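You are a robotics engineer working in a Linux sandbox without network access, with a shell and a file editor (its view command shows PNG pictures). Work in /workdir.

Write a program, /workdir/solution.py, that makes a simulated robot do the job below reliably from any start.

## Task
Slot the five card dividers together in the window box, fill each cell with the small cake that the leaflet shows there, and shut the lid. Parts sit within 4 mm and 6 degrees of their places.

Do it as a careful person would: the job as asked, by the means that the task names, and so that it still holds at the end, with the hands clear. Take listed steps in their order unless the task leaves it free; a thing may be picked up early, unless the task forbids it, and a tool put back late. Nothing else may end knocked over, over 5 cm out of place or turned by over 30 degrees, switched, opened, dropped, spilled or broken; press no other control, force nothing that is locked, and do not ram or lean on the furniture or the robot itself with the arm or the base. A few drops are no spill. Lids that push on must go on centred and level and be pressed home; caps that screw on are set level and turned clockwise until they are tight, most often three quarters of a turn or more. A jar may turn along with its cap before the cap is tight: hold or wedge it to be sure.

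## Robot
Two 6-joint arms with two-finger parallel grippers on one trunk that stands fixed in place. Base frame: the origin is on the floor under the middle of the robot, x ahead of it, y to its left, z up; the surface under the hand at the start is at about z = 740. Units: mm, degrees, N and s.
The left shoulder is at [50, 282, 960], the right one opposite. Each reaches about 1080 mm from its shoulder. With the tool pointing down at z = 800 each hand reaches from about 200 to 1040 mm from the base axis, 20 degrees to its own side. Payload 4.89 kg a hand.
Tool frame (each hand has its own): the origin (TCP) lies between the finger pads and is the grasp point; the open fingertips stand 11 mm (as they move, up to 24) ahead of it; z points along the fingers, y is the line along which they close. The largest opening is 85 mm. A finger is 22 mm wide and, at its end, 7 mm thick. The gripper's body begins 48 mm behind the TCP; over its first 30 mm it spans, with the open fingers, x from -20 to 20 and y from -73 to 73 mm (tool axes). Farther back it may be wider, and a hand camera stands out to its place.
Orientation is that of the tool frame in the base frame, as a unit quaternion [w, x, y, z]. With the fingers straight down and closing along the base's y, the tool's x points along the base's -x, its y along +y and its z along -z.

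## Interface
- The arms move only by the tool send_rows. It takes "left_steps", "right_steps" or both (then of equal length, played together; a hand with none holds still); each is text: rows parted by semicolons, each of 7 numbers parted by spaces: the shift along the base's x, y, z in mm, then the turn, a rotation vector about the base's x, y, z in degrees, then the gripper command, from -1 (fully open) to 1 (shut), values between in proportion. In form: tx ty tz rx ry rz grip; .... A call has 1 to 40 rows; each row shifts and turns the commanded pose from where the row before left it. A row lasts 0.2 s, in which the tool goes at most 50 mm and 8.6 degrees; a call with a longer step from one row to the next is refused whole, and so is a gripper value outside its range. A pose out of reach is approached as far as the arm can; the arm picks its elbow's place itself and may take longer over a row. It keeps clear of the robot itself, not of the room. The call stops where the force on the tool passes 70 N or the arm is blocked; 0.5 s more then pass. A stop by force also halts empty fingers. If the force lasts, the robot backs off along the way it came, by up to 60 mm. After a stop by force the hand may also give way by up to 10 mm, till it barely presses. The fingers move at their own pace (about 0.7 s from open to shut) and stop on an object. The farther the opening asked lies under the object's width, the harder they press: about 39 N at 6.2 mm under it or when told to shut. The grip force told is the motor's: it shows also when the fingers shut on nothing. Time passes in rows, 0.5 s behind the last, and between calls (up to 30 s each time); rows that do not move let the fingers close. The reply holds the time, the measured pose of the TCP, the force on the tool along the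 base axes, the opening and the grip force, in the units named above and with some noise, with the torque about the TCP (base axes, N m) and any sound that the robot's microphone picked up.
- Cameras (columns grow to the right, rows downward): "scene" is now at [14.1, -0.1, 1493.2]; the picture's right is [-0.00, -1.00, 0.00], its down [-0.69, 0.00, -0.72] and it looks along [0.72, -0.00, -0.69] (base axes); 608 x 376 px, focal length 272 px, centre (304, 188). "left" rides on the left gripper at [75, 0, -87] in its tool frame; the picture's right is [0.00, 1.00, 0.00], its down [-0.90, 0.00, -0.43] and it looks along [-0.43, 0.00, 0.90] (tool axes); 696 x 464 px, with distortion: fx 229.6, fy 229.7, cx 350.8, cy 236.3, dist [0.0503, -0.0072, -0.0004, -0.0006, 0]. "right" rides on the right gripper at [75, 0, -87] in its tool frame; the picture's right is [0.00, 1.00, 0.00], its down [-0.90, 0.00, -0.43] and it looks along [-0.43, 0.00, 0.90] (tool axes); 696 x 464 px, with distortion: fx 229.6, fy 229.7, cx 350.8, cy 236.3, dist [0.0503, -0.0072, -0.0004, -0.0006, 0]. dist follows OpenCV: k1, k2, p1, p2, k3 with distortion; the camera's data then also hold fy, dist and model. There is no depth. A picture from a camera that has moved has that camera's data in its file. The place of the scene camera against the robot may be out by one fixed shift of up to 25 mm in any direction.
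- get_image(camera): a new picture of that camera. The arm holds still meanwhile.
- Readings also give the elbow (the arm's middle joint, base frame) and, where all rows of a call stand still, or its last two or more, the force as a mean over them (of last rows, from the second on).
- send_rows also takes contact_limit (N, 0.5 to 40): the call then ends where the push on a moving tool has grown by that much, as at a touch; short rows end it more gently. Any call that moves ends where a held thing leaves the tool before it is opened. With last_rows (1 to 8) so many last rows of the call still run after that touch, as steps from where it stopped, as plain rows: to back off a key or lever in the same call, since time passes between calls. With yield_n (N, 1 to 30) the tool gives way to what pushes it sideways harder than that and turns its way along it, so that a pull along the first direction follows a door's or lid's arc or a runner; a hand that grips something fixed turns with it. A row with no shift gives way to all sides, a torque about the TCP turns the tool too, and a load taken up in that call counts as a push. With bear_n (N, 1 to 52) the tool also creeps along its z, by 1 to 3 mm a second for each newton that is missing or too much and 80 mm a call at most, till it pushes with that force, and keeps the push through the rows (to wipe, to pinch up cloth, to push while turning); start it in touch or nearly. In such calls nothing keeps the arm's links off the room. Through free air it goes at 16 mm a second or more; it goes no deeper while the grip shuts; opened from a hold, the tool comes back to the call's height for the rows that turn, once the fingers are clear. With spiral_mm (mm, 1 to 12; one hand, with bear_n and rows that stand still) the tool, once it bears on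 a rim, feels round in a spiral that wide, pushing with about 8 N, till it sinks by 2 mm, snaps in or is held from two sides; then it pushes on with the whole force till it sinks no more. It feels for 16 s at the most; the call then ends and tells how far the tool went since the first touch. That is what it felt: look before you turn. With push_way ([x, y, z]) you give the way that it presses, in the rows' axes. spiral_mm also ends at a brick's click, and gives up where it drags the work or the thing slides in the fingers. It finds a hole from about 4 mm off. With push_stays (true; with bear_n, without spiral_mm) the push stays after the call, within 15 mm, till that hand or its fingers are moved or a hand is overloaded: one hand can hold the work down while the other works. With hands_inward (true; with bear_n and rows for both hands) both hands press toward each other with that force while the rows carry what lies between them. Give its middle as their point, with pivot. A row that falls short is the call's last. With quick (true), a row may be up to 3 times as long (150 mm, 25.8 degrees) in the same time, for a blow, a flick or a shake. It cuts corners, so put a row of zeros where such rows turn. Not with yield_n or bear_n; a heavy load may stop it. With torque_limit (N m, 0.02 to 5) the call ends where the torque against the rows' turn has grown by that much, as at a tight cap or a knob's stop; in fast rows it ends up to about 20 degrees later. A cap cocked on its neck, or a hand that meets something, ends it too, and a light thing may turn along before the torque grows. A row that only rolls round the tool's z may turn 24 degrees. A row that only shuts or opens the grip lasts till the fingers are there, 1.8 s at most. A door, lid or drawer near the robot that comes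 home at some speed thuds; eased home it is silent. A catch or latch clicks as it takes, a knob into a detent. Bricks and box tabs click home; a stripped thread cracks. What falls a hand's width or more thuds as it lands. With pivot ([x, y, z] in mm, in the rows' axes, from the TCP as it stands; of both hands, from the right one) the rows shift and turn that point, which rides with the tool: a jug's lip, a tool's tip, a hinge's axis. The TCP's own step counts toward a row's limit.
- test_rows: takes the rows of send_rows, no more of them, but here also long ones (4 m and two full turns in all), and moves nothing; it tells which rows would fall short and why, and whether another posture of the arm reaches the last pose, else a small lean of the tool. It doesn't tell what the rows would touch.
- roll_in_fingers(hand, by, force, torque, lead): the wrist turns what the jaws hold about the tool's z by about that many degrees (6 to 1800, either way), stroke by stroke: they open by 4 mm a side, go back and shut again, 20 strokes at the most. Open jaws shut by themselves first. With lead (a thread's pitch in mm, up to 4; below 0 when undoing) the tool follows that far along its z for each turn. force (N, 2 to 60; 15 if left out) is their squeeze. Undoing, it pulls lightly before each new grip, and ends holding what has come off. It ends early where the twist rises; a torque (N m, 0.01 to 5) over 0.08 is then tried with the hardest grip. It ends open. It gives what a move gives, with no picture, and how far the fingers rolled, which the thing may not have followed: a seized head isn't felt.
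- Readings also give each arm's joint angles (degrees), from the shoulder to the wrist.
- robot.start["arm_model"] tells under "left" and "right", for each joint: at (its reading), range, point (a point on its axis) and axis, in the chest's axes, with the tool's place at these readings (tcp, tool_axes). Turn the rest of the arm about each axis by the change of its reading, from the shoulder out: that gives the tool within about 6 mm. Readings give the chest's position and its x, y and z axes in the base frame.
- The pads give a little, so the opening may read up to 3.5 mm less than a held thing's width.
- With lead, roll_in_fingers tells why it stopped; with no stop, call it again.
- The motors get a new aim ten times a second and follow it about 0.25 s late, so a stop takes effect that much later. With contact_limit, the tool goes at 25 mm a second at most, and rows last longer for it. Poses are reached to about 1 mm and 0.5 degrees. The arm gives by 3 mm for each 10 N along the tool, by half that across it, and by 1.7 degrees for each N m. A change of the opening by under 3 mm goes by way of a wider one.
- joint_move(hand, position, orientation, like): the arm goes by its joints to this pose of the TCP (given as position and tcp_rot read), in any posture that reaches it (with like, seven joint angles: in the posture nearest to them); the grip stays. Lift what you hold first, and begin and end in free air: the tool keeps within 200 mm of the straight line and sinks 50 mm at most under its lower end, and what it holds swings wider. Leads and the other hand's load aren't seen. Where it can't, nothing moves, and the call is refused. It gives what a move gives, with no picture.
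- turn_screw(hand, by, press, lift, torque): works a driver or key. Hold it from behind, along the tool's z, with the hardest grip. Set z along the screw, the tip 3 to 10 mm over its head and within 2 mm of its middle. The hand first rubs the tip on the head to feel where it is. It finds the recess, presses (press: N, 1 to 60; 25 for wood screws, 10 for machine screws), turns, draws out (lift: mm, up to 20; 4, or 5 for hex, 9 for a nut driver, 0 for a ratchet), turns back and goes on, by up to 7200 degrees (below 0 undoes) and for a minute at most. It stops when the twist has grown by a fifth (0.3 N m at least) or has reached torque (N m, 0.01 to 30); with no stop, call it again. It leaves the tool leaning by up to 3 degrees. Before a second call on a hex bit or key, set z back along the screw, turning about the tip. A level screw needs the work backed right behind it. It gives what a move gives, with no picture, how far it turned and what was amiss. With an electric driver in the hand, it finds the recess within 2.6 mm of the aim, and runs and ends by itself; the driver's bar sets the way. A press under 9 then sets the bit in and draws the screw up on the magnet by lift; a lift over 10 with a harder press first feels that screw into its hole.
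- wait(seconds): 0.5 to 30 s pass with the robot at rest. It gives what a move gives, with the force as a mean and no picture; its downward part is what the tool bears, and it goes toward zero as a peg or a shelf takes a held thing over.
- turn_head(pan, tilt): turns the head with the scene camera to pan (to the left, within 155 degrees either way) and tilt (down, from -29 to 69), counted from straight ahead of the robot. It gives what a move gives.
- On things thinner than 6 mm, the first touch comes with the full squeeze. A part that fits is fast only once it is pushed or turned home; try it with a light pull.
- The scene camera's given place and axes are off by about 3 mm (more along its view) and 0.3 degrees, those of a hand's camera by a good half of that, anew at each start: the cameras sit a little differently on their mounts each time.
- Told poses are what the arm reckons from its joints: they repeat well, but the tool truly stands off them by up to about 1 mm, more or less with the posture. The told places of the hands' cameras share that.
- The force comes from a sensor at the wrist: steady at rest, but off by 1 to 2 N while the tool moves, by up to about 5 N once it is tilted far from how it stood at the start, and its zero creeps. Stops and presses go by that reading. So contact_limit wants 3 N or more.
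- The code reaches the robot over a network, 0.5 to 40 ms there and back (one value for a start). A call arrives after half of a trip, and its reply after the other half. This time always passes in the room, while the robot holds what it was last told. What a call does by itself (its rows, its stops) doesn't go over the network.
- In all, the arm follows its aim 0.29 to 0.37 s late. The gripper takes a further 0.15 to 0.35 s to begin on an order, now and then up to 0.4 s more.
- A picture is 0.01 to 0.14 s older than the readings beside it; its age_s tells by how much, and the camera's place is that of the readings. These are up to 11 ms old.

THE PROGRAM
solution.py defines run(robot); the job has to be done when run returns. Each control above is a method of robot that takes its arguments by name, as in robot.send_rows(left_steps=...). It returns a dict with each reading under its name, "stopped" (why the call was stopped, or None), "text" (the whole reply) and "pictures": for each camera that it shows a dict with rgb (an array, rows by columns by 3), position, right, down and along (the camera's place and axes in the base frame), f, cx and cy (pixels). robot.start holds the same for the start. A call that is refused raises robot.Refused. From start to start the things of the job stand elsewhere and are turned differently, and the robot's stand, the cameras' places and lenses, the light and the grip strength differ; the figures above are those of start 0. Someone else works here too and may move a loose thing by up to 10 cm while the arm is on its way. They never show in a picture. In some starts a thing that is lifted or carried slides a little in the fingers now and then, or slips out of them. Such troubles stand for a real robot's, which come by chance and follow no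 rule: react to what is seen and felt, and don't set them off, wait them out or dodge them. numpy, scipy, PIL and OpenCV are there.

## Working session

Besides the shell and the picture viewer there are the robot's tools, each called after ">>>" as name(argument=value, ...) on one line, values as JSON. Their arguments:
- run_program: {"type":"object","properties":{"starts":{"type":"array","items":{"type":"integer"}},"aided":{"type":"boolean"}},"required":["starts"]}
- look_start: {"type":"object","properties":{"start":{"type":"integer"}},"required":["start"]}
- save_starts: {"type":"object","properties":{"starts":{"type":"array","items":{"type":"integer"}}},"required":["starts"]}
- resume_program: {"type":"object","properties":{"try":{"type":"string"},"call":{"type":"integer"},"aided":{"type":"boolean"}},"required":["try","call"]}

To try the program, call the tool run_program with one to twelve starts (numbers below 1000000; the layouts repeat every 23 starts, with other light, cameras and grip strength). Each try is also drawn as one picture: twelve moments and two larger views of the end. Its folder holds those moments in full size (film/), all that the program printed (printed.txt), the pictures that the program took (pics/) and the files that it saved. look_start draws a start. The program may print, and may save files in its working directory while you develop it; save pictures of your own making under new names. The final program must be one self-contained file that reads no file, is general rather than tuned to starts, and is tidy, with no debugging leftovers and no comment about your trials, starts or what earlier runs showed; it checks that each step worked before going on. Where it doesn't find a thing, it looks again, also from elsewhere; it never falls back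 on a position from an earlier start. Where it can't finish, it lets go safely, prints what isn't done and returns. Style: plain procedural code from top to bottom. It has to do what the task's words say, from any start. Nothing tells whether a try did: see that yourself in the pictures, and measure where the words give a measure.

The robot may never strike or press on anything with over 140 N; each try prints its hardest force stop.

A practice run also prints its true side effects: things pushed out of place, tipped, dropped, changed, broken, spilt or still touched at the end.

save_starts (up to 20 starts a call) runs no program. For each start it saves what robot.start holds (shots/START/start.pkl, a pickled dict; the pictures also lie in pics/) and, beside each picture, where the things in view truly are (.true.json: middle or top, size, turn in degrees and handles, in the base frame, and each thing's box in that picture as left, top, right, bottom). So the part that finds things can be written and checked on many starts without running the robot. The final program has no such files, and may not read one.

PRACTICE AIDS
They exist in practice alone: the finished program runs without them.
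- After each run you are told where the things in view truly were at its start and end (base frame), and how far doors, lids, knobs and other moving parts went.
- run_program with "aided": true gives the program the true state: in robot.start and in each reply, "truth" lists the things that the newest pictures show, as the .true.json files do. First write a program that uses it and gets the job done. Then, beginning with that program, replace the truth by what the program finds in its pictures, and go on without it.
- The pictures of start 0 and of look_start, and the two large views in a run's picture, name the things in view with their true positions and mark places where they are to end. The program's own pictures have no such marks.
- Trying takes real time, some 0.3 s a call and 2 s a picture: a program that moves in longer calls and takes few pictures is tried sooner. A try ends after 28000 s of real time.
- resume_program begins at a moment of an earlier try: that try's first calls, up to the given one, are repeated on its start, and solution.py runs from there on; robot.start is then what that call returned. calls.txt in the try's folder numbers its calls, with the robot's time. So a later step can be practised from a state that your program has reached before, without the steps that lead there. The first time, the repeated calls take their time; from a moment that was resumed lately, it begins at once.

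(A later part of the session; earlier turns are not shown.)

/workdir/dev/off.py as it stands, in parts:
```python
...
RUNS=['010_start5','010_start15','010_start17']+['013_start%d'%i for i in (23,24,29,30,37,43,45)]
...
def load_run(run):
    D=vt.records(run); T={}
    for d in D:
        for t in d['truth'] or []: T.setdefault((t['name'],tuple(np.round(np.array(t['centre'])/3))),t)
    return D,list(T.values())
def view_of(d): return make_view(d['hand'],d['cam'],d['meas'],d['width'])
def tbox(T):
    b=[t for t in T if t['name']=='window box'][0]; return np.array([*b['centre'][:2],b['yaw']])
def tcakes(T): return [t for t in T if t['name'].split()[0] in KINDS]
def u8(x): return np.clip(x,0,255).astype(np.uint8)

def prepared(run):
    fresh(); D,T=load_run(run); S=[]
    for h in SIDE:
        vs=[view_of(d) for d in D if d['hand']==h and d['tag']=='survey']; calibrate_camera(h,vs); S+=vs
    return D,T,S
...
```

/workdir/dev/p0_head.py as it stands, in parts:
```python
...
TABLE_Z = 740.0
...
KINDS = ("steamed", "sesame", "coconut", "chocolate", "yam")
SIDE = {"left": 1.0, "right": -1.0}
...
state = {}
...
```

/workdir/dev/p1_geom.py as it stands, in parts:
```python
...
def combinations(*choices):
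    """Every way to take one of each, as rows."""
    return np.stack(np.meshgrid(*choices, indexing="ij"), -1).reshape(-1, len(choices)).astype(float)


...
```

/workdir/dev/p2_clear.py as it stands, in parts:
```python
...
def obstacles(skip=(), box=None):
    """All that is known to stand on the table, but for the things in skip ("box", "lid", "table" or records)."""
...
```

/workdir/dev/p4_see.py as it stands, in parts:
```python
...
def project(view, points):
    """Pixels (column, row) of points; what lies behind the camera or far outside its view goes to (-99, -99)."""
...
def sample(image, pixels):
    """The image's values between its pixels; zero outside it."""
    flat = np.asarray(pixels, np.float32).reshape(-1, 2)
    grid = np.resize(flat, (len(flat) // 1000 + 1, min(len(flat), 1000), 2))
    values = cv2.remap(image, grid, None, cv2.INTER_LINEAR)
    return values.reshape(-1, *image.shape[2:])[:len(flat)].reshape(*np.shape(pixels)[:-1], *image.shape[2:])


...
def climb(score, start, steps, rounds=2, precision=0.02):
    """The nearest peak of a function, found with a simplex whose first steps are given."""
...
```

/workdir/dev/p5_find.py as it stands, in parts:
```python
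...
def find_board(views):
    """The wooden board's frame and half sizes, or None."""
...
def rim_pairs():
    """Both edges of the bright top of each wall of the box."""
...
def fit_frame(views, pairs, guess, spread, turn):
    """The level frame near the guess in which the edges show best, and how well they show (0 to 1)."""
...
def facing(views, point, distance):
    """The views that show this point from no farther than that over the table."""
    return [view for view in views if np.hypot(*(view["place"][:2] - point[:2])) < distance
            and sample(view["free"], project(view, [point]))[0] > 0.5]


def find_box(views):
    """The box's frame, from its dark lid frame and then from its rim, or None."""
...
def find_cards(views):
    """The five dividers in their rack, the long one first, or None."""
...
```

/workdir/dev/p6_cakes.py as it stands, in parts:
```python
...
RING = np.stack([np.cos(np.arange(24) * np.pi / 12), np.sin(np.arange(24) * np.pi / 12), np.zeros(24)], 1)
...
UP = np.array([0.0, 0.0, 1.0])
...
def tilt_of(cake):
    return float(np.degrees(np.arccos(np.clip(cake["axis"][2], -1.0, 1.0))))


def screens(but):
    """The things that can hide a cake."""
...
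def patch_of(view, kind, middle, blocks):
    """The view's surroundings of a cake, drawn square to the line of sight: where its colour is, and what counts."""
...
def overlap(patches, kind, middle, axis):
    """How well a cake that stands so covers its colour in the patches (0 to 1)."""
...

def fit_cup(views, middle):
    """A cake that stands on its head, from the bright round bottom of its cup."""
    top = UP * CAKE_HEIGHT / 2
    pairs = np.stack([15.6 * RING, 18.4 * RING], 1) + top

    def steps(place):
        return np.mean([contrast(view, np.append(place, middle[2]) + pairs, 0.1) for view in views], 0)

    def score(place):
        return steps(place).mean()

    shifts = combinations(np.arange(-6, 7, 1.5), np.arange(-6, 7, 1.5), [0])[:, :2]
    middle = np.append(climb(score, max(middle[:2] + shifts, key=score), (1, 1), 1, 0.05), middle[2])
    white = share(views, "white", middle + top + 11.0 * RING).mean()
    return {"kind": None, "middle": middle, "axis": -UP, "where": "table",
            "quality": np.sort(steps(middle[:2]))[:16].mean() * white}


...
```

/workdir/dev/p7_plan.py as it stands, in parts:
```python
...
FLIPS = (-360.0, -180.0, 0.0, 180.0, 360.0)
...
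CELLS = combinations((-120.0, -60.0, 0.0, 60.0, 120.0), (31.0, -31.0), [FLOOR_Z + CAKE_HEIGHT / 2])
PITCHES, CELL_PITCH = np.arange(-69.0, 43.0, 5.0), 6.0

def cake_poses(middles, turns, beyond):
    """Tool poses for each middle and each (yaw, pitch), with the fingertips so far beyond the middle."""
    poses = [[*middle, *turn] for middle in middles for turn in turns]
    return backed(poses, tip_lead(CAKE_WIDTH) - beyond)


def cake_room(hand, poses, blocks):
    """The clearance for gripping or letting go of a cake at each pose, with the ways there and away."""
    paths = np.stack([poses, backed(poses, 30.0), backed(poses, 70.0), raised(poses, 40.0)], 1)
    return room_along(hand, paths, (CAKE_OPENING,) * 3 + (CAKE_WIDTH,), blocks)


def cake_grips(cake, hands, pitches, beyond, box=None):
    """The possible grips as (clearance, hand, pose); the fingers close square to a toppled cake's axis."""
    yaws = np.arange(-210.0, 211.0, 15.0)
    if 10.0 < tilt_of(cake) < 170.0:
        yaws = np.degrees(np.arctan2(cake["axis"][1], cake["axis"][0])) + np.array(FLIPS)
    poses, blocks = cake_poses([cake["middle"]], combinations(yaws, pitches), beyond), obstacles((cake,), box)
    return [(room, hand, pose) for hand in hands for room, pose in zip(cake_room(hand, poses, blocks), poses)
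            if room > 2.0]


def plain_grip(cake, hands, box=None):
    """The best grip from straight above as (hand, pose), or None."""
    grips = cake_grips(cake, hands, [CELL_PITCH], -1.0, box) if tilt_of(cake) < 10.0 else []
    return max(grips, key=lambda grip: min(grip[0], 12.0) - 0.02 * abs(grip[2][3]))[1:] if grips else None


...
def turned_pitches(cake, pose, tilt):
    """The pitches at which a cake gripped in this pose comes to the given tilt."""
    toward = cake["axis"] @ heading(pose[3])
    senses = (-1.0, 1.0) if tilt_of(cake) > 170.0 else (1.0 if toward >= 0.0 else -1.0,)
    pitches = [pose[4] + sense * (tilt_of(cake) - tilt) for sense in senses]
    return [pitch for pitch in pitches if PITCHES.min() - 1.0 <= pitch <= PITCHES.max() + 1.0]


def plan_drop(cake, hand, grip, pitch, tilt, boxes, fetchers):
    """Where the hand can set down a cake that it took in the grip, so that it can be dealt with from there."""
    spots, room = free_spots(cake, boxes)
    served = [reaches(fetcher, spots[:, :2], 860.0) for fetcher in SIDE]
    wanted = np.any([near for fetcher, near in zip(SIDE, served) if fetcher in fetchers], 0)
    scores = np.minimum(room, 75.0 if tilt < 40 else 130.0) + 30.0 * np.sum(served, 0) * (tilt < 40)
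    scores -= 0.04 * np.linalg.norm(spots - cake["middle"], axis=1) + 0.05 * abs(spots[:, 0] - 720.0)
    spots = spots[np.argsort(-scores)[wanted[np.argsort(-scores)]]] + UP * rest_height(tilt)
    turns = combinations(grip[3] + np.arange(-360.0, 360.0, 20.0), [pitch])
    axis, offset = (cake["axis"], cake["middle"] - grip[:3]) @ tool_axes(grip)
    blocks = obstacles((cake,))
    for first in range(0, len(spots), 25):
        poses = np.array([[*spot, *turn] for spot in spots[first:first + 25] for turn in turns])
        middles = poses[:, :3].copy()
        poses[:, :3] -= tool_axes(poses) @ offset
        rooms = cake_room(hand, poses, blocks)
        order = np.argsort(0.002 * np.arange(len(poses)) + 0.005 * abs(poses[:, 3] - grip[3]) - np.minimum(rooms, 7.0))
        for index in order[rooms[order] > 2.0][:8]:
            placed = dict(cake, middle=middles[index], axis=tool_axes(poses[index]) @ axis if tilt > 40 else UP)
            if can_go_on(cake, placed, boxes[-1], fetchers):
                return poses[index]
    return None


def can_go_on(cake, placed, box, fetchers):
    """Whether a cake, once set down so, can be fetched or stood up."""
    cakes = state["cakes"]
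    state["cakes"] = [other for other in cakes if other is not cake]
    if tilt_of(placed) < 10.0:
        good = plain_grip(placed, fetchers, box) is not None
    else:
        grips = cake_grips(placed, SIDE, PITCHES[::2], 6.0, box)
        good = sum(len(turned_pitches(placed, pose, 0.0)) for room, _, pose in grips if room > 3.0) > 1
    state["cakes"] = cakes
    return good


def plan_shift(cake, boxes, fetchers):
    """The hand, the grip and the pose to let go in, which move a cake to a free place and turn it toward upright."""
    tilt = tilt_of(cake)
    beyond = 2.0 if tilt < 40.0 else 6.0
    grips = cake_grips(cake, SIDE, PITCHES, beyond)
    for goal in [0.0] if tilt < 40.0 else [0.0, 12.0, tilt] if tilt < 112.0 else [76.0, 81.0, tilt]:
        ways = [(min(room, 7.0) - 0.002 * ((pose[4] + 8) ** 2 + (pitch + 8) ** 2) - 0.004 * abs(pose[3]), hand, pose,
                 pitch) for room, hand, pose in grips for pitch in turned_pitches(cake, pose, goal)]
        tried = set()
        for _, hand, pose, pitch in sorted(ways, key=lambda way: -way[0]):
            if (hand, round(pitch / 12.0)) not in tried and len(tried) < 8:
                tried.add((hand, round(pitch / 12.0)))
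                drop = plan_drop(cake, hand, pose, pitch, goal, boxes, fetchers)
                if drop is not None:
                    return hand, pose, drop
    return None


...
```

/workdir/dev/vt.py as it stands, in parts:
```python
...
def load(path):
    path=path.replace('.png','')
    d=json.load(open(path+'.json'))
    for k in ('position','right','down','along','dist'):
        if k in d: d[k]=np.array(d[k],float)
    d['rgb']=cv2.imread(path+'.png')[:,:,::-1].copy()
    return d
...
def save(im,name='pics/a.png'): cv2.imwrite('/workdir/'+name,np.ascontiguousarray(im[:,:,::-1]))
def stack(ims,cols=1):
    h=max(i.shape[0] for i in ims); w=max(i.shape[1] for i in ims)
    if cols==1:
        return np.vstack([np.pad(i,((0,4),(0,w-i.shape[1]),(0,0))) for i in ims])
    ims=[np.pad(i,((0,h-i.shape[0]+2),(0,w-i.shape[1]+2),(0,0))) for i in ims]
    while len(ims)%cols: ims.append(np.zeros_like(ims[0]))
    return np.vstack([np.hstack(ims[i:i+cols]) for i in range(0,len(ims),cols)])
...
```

```bash
cd /workdir && python3 - <<'E'
p='dev/p7_plan.py'; s=open(p).read()
old=s[s.index("def cake_grips("):s.index("def plain_grip(")]
new='''def cake_grips(cake, hands, pitches, beyond, box=None, square=True):
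    """The possible grips as (clearance, hand, pose); with square, the fingers close square to a toppled cake's axis."""
    yaws = np.arange(-210.0, 211.0, 15.0)
    if square and 10.0 < tilt_of(cake) < 170.0:
        yaws = np.degrees(np.arctan2(cake["axis"][1], cake["axis"][0])) + np.array(FLIPS)
    poses, blocks = cake_poses([cake["middle"]], combinations(yaws, pitches), beyond), obstacles((cake,), box)
    return [(room, hand, pose) for hand in hands for room, pose in zip(cake_room(hand, poses, blocks), poses)
            if room > 2.0]


'''
s=s.replace(old,new)
s=s.replace("""        good = sum(len(turned_pitches(placed, pose, 0.0)) for room, _, pose in grips if room > 3.0) > 1
""","""        goal = next_tilts(placed)[0]
        good = sum(len(turned_pitches(placed, pose, goal)) for room, _, pose in grips if room > 3.0) > 1
""")
s=s.replace('''def plan_drop(''','''def next_tilts(cake):
    """The tilts to which one grip can bring a cake on its way to upright, the best first."""
    tilt = tilt_of(cake)
    return (0.0,) if tilt < 40.0 else (0.0, 12.0) if tilt < 112.0 else (ON_ITS_SIDE, ON_ITS_SIDE + 5.0)


def plan_drop(''')
s=s.replace("PITCHES, CELL_PITCH = np.arange(-69.0, 43.0, 5.0), 6.0","PITCHES, CELL_PITCH, ON_ITS_SIDE = np.arange(-69.0, 43.0, 5.0), 6.0, 76.0")
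old=s[s.index("    grips = cake_grips(cake, SIDE, PITCHES, beyond)\n"):s.index("        ways = [(min(room, 7.0) - 0.002")]
new='''    for goal, square in [(goal, True) for goal in (*next_tilts(cake), tilt)] + [(tilt, False)]:
        grips = cake_grips(cake, SIDE, PITCHES, beyond, square=square)
'''
s=s.replace(old,new)
open(p,'w').write(s)
E
python3 dev/e_plan.py 5 7 15
cat > /tmp/v.py <<'E'
exec(open('/workdir/dev/off.py').read())
ims=[]
for run in RUNS[3:7]:
    D,T=load_run(run)
    d=[d for d in D if d['tag']=='leaflet'][0]
    ims.append(d['cam']['rgb'][:300,100:600])
    print([ (t['centre'],t['size'],t['yaw'],t['tilt']) for t in T if 'leaflet' in t['name']], d['cam']['position'])
save(stack(ims,2))
E
python3 /tmp/v.py
```

```text
5 [893  76   1] -> [-94 -31 -80] drag ('l', [-55, 0, 0]) cards [0, 0, 0, 0, 0] l0>0(36,36) r0>0(-4,-4) | l137>137(-14,-14) l137>80(1,-55) l80>0(21,-47) l23>0(1,-22) | 1+1s
7 [912 142   4] -> [-133  -47  -70] drag ('l', [-55, 0, 0]) cards [0, 0, 0, 0, 0] l0>0(-9,-9) l0>0(31,31) l0>0(-9,-9) l0>0(-9,-9) | l180>180(-19,-19) r180>76(41,-63) r76>0(31,-45) | 1+4s
15 [822  27 157] -> [-78  63 -20] drag ('l', [0, -180, 0]) cards [-16, 0, 0, 0, 0] | l21>0(1,-20) l180>75(36,-68) l75>0(21,-54) l137>137(-34,-34) l137>75(21,-40) l75>0(31,-44) | 1+1s
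[] [ 816.8   70.2 1077.4]
[] [ 816.3   71.3 1077.5]
[] [ 816.8   70.2 1078. ]
[] [ 815.6   71.1 1078.1]
```

View /workdir/pics/a.png

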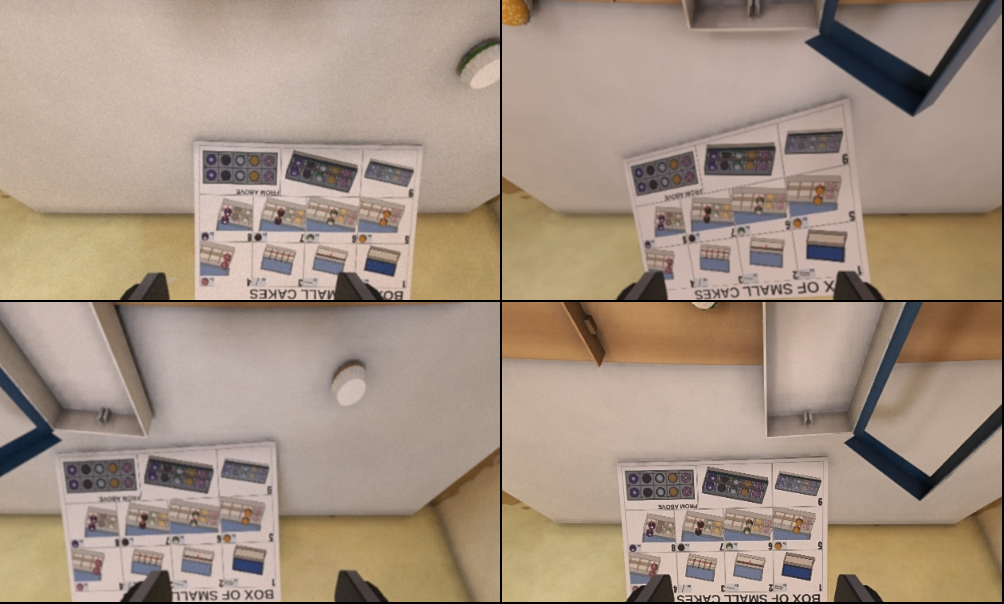

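```bash
cd /workdir && cat > /tmp/v.py <<'E'
exec(open('/workdir/dev/off.py').read())
import json
for s in range(23):
    for f in glob.glob(f'/workdir/shots/{s}/pics/*scene*.true.json'):
        d=json.load(open(f)); d=d if isinstance(d,list) else d.get('things',d)
        print(s,[(t['name'],t['centre'],t['size'],t.get('yaw'),t.get('tilt')) for t in d if 'divider' not in t['name'] and t['name'].split()[0] not in KINDS and 'box' not in t['name']],end='; ')
ims=[]
for run in RUNS:
    D,T,S=prepared(run)
    for d in [d for d in D if d['tag']=='leaflet']:
        v=view_of(d)
        y,z=np.meshgrid(np.arange(330,-330,-2.),np.arange(960,700,-2.))
        P=np.stack([1175+(z-740)*0.35,y,z],-1)
        ims.append(u8(sample(v['rgb'],project(v,P))))
save(stack(ims,4))
E
python3 /tmp/v.py
```

```text
0 []; 1 []; 2 []; 3 []; 4 []; 5 []; 6 []; 7 []; 8 []; 9 []; 10 []; 11 []; 12 []; 13 []; 14 []; 15 []; 16 []; 17 []; 18 []; 19 []; 20 []; 21 []; 22 []; 
```

View /workdir/pics/a.png

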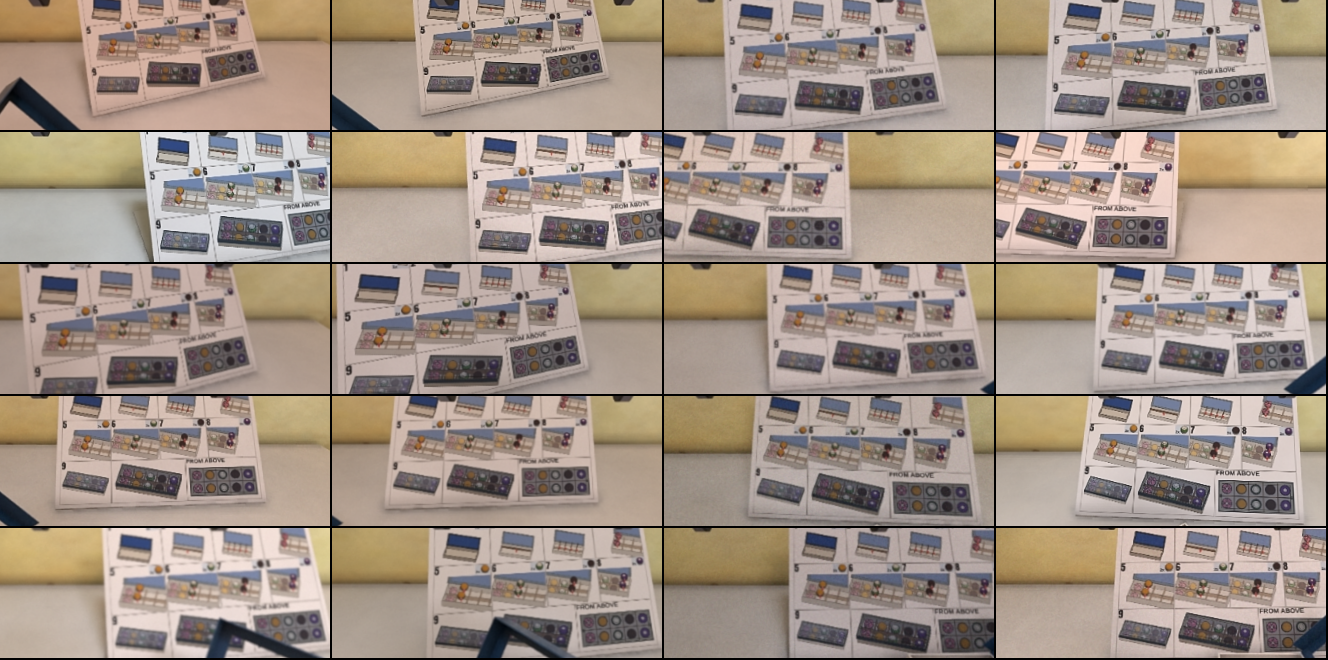

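```bash
cd /workdir && cat > /tmp/v.py <<'E'
exec(open('/workdir/dev/off.py').read())
def leaflet_panels(view):
    y, z = np.meshgrid(np.arange(560.0, -560.0, -1.5), np.arange(960.0, 640.0, -1.5))
    pixels = project(view, np.stack([1175.0 + 0.35 * (z - TABLE_Z), y, z], -1))
    picture = sample(view["rgb"], pixels)
    grey = cv2.GaussianBlur(picture.mean(2), (0, 0), 1.0)
    dark = ndimage.binary_fill_holes(grey < 0.66 * ndimage.grey_closing(grey, 71))
    dark = ndimage.binary_opening(dark, np.ones((13, 13)))
    panels = []
    for contour in cv2.findContours(np.uint8(dark), cv2.RETR_EXTERNAL, cv2.CHAIN_APPROX_NONE)[0]:
        contour = np.float32(contour[:, 0])
        corners = contour[np.argmax(contour @ np.array([(-1, -1), (1, -1), (1, 1), (-1, 1)]).T, 0)]
        area = cv2.contourArea(corners)
        if 1500.0 < area < 9000.0 and area > 0.85 * cv2.contourArea(contour):
            warp = cv2.getPerspectiveTransform(corners, np.float32([(0, 0), (156, 0), (156, 68), (0, 68)]))
            panels.append(cv2.warpPerspective(picture, warp, (156, 68)))
    return panels
ims=[]
for run in RUNS:
    D,T,S=prepared(run)
    row=[]
    for d in [d for d in D if d['tag']=='leaflet']:
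        P=leaflet_panels(view_of(d)); print(len(P),end=' ')
        row+=(P+[np.zeros((68,156,3))]*4)[:4]
    ims+=[u8(p*1.5) for p in row]
save(stack(ims,8))
E
python3 /tmp/v.py
```

```text
2 3 2 2 2 2 2 2 4 4 2 2 3 2 2 2 0 1 2 2 
```

View /workdir/pics/a.png

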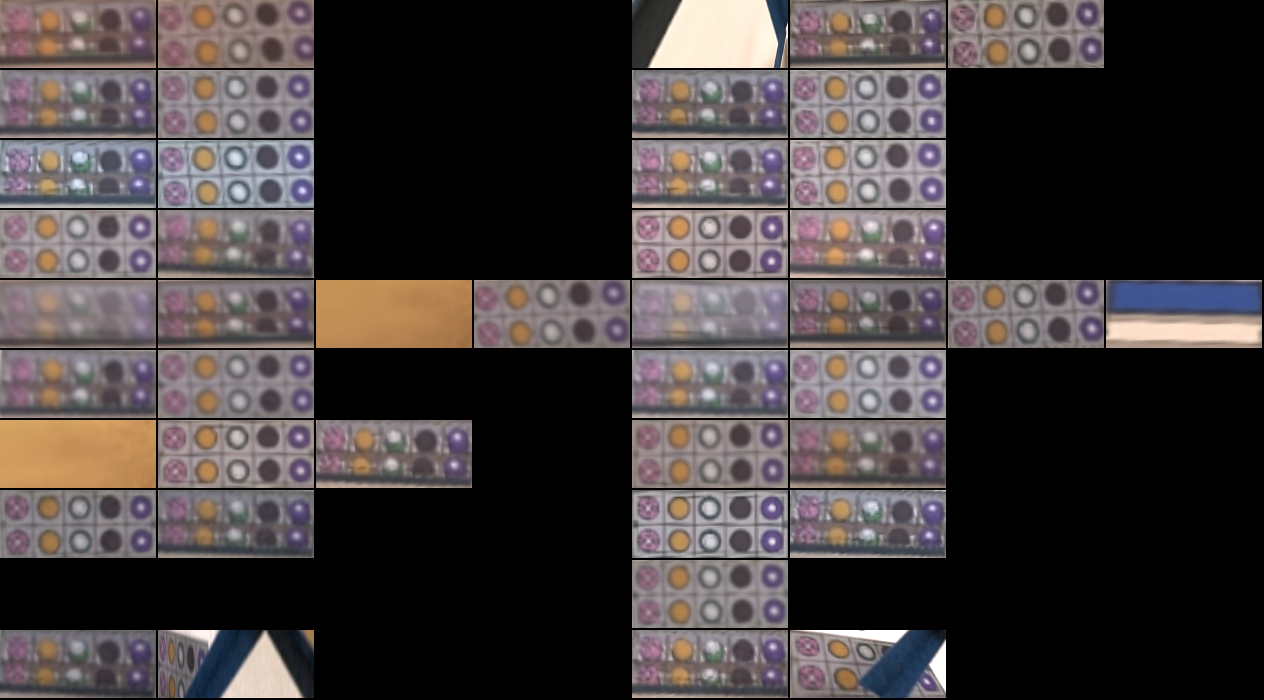

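```bash
cd /workdir && cat >> dev/p5_find.py <<'E'


# ---------------------------------------------------------------- reading the leaflet

PRINTED = {"steamed": (0.25, 0.17, -0.08), "sesame": (0.25, -0.5, -0.05), "coconut": (-0.07, -0.03, 0.05),
           "chocolate": (0.07, 0.05, -0.55), "yam": (0.13, 0.42, -0.25)}  # red and blue against green, and light


def leaflet_panels(view):
    """The dark four-cornered pictures that the view shows at the back of the table, upright and squared up."""
    y, z = np.meshgrid(np.arange(560.0, -560.0, -1.5), np.arange(960.0, 640.0, -1.5))
    picture = sample(view["rgb"], project(view, np.stack([1175.0 + 0.35 * (z - TABLE_Z), y, z], -1)))
    grey, panels = cv2.GaussianBlur(picture.mean(2), (0, 0), 1.0), []
    dark = ndimage.binary_fill_holes(grey < 0.66 * ndimage.grey_closing(grey, 71))
    dark = ndimage.binary_opening(dark, np.ones((13, 13)))
    for contour in cv2.findContours(np.uint8(dark), cv2.RETR_EXTERNAL, cv2.CHAIN_APPROX_NONE)[0]:
        contour = np.float32(contour[:, 0])
        corners = contour[np.argmax(contour @ np.array([(-1, -1), (1, -1), (1, 1), (-1, 1)]).T, 0)]
        if max(1500.0, 0.85 * cv2.contourArea(contour)) < cv2.contourArea(corners) < 9000.0:
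            warp = cv2.getPerspectiveTransform(corners, np.float32([(0, 0), (155, 0), (155, 68), (0, 68)]))
            panels.append(cv2.warpPerspective(picture, warp, (155, 68)))
    return panels


def read_panel(panel):
    """The kind of cake in each cell of a picture of the packed box (hinge at the top), and how badly they match."""
    logs = np.log(panel + 6.0) - np.log(np.median(panel, (0, 1)) + 6.0)
    tones = np.stack([logs[..., 0] - logs[..., 1], logs[..., 2] - logs[..., 1], logs.mean(2)], -1)
    cells = np.array([tones[row - 7:row + 8, column - 7:column + 8].mean((0, 1))
                      for column in range(17, 155, 31) for row in (17, 51)])
    misses = np.linalg.norm((cells[:, None] - np.array([PRINTED[kind] for kind in KINDS])) * (1.5, 1, 0.7), axis=-1)
    kinds = [KINDS[index] for index in misses.argmin(1)]
    return kinds, misses.min(1).mean() if all(kinds.count(kind) == 2 for kind in KINDS) else 1e3
E
cat > /tmp/v.py <<'E'
exec(open('/workdir/dev/off.py').read())
A=[]
for run in RUNS:
    D,T,S=prepared(run)
    for d in [d for d in D if d['tag']=='leaflet']:
        P=leaflet_panels(view_of(d)); R=[read_panel(p) for p in P]
        print(run,[(''.join(k[1] for k in r[0]),round(float(r[1]),2)) for r in R])
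        if R and min(r[1] for r in R)<1:
            panel=P[np.argmin([r[1] for r in R])]
            logs = np.log(panel + 6.0) - np.log(np.median(panel, (0, 1)) + 6.0)
            tones = np.stack([logs[..., 0] - logs[..., 1], logs[..., 2] - logs[..., 1], logs.mean(2)], -1)
            A.append(np.array([tones[row - 7:row + 8, column - 7:column + 8].mean((0, 1)) for column in range(17, 155, 31) for row in (17, 51)]))
A=np.array(A).reshape(-1,5,2,3); print(A.mean((0,2)),A.std((0,2)))
E
python3 /tmp/v.py
```

```text
010_start5 [('tteeoohhah', 1000.0), ('tteeoohhaa', 0.16)]
010_start5 [('hhoooooohh', 1000.0), ('ttoooohhaa', 1000.0), ('tteeoohhaa', 0.13)]
010_start15 [('tteeoohhaa', 0.22), ('tteeoohhaa', 0.12)]
010_start15 [('tteooohhaa', 1000.0), ('tteeoohhaa', 0.12)]
010_start17 [('tteeoohhaa', 0.23), ('tteeoohhaa', 0.12)]
010_start17 [('tteooohhao', 1000.0), ('tteeoohhaa', 0.12)]
013_start23 [('tteeoohhaa', 0.12), ('toeooohhao', 1000.0)]
013_start23 [('tteeoohhaa', 0.11), ('toeooohhaa', 1000.0)]
013_start24 [('oooooooooo', 1000.0), ('tteeoohhah', 1000.0), ('oooooooooo', 1000.0), ('tteeoohhaa', 0.16)]
013_start24 [('oooooooooo', 1000.0), ('tteooohhah', 1000.0), ('tteeoohhaa', 0.13), ('oooooooooo', 1000.0)]
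013_start29 [('tteeoohhoa', 1000.0), ('tteeoohhaa', 0.13)]
013_start29 [('tteeoohhoo', 1000.0), ('tteeoohhaa', 0.13)]
013_start30 [('oooooooooo', 1000.0), ('tteeoohhaa', 0.11), ('toeooohhaa', 1000.0)]
013_start30 [('tteeoohhaa', 0.13), ('toeooohhaa', 1000.0)]
013_start37 [('tteeoohhaa', 0.11), ('tteooohhaa', 1000.0)]
013_start37 [('tteeoohhaa', 0.11), ('toeooohhaa', 1000.0)]
013_start43 []
013_start43 [('tteeoohhaa', 0.12)]
013_start45 [('tteooohhoa', 1000.0), ('oooooooohh', 1000.0)]
013_start45 [('tteooohhaa', 1000.0), ('tteooooooo', 1000.0)]
[[ 0.16  0.12 -0.06]
 [ 0.17 -0.37 -0.09]
 [-0.06 -0.    0.1 ]
 [ 0.04  0.05 -0.56]
 [ 0.06  0.26 -0.16]] [[0.01 0.01 0.02]
 [0.01 0.02 0.02]
 [0.01 0.   0.02]
 [0.01 0.01 0.03]
 [0.01 0.03 0.02]]
```

```bash
cd /workdir && python3 - <<'E'
p='dev/p5_find.py'; s=open(p).read()
old=s[s.index('PRINTED = '):s.index('  # red and blue against')]
s=s.replace(old,'''PRINTED = {"steamed": (0.16, 0.12, -0.06), "sesame": (0.17, -0.37, -0.09), "coconut": (-0.06, 0.0, 0.1),
           "chocolate": (0.04, 0.05, -0.56), "yam": (0.06, 0.26, -0.16)}''')
open(p,'w').write(s)
p='dev/p6_cakes.py'; s=open(p).read()
s=s.replace('''def fit_cup(''','''def fit_level(views, cake, spread=0.0):
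    """The level shift of the cake, searched so far round, that explains its colour best."""
    blocks, kind = screens(cake), cake["kind"]
    patches = [patch_of(view, kind, cake["middle"], blocks) for view in views]

    def score(shift):
        return overlap(patches, kind, cake["middle"] + np.append(shift, 0.0), cake["axis"])

    shift = climb(score, max(np.vstack([(0.0, 0.0), spread * RING[::4, :2]]), key=score), (2.5, 2.5), 2, 0.05)
    return dict(cake, middle=cake["middle"] + np.append(shift, 0.0), quality=score(shift))


def fit_cup(''')
open(p,'w').write(s)
E
python3 /tmp/v.py | head -24 | cut -c1-100 | awk '{print}' | grep -o "tteeoohhaa', 0\.[0-9]*" | tr '\n' ' '
cat > /tmp/v2.py <<'E'
exec(open('/workdir/dev/off.py').read())
E={k:[] for k in KINDS}; B=[]
for run in RUNS:
    D,T,S=prepared(run)
    state['board'],state['board_half']=find_board(S); state['box']=find_box(S); state['cards']=find_cards(S)
    state['cakes']=[{'kind':t['name'].split()[0],'middle':np.array(t['centre'],float),'axis':UP,'where':'table','tilt':t['tilt']} for t in tcakes(T)]
    V=[view_of(d) for d in D if d['tag'].startswith('cake') or d['tag']=='box']
    for c in state['cakes']:
        if c['tilt']>2: continue
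        for v in V:
            w=c['middle']-v['place']; dist=np.linalg.norm(w)
            if dist<230 and facing([v],c['middle'],400):
                f=fit_level([v],c,6); e=(f['middle']-c['middle'])[:2]; u=w[:2]/np.linalg.norm(w[:2])
                E[c['kind']].append((np.degrees(np.arccos(-w[2]/dist)),e@u,e@[-u[1],u[0]],f['quality']))
    b=tbox(T)
    for d in D:
        if d['tag']=='box':
            f,q=fit_frame([view_of(d)],rim_pairs(),b,4,1); B.append([*(f-state['box']),q])
for k,e in E.items():
    e=np.array(e)
    for lo,hi in ((0,35),(35,60)):
        m=e[(e[:,0]>=lo)&(e[:,0]<hi)&(e[:,3]>.5)]
        if len(m): print(k,lo,len(m),m.mean(0),m.std(0))
B=np.array(B); print(B.mean(0),B.std(0),abs(B).max(0),B[:,3].min())
E
python3 /tmp/v2.py
```

```text
tteeoohhaa', 0.15 tteeoohhaa', 0.04 tteeoohhaa', 0.16 tteeoohhaa', 0.02 tteeoohhaa', 0.13 tteeoohhaa', 0.01 tteeoohhaa', 0.16 tteeoohhaa', 0.02 tteeoohhaa', 0.15 tteeoohhaa', 0.02 tteeoohhaa', 0.16 tteeoohhaa', 0.02 tteeoohhaa', 0.02 tteeoohhaa', 0.17 tteeoohhaa', 0.02 tteeoohhaa', 0.16 tteeoohhaa', 0.14 tteeoohhaa', 0. tteeoohhaa', 0.15 tteeoohhaa', 0.02 tteeoohhaa', 0.14 tteeoohhaa', 0.02 tteeoohhaa', 0.15 tteeoohhaa', 0.02 tteeoohhaa', 0.03 tteeoohhaa', 0.16 tteeoohhaa', 0.01 tteeoohhaa', 0.16 tteeoohhaa', 0.03 tteeoohhaa', 0.15 tteeoohhaa', 0.03 tteeoohhaa', 0.02 tteeoohhaa', 0.16 tteeoohhaa', 0.15 steamed 0 25 [24.79  0.07 -0.06  0.77] [4.79 0.8  0.82 0.02]
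steamed 35 14 [42.96  0.53 -0.33  0.78] [5.9  1.16 0.56 0.02]
sesame 0 12 [25.7   0.46 -0.69  0.91] [3.23 0.77 0.83 0.02]
sesame 35 19 [43.32  1.12 -0.21  0.88] [3.8  0.8  0.73 0.02]
coconut 0 30 [24.06 -0.24 -0.07  0.79] [7.18 0.91 1.03 0.04]
coconut 35 11 [43.85 -0.62  0.19  0.83] [5.65 0.91 0.72 0.02]
chocolate 0 14 [21.76  0.27 -0.14  0.87] [8.05 0.8  1.04 0.04]
chocolate 35 24 [43.9   0.68 -0.24  0.85] [4.8  1.24 0.92 0.04]
yam 0 26 [23.51  0.06 -0.27  0.86] [6.17 1.02 1.06 0.05]
yam 35 18 [40.79 -0.22 -0.26  0.84] [3.34 1.53 1.17 0.04]
[-0.12  0.17 38.61  0.45] [  0.98   1.12 111.29   0.06] [  2.78   3.34 359.99   0.55] 0.26599228382110596
```

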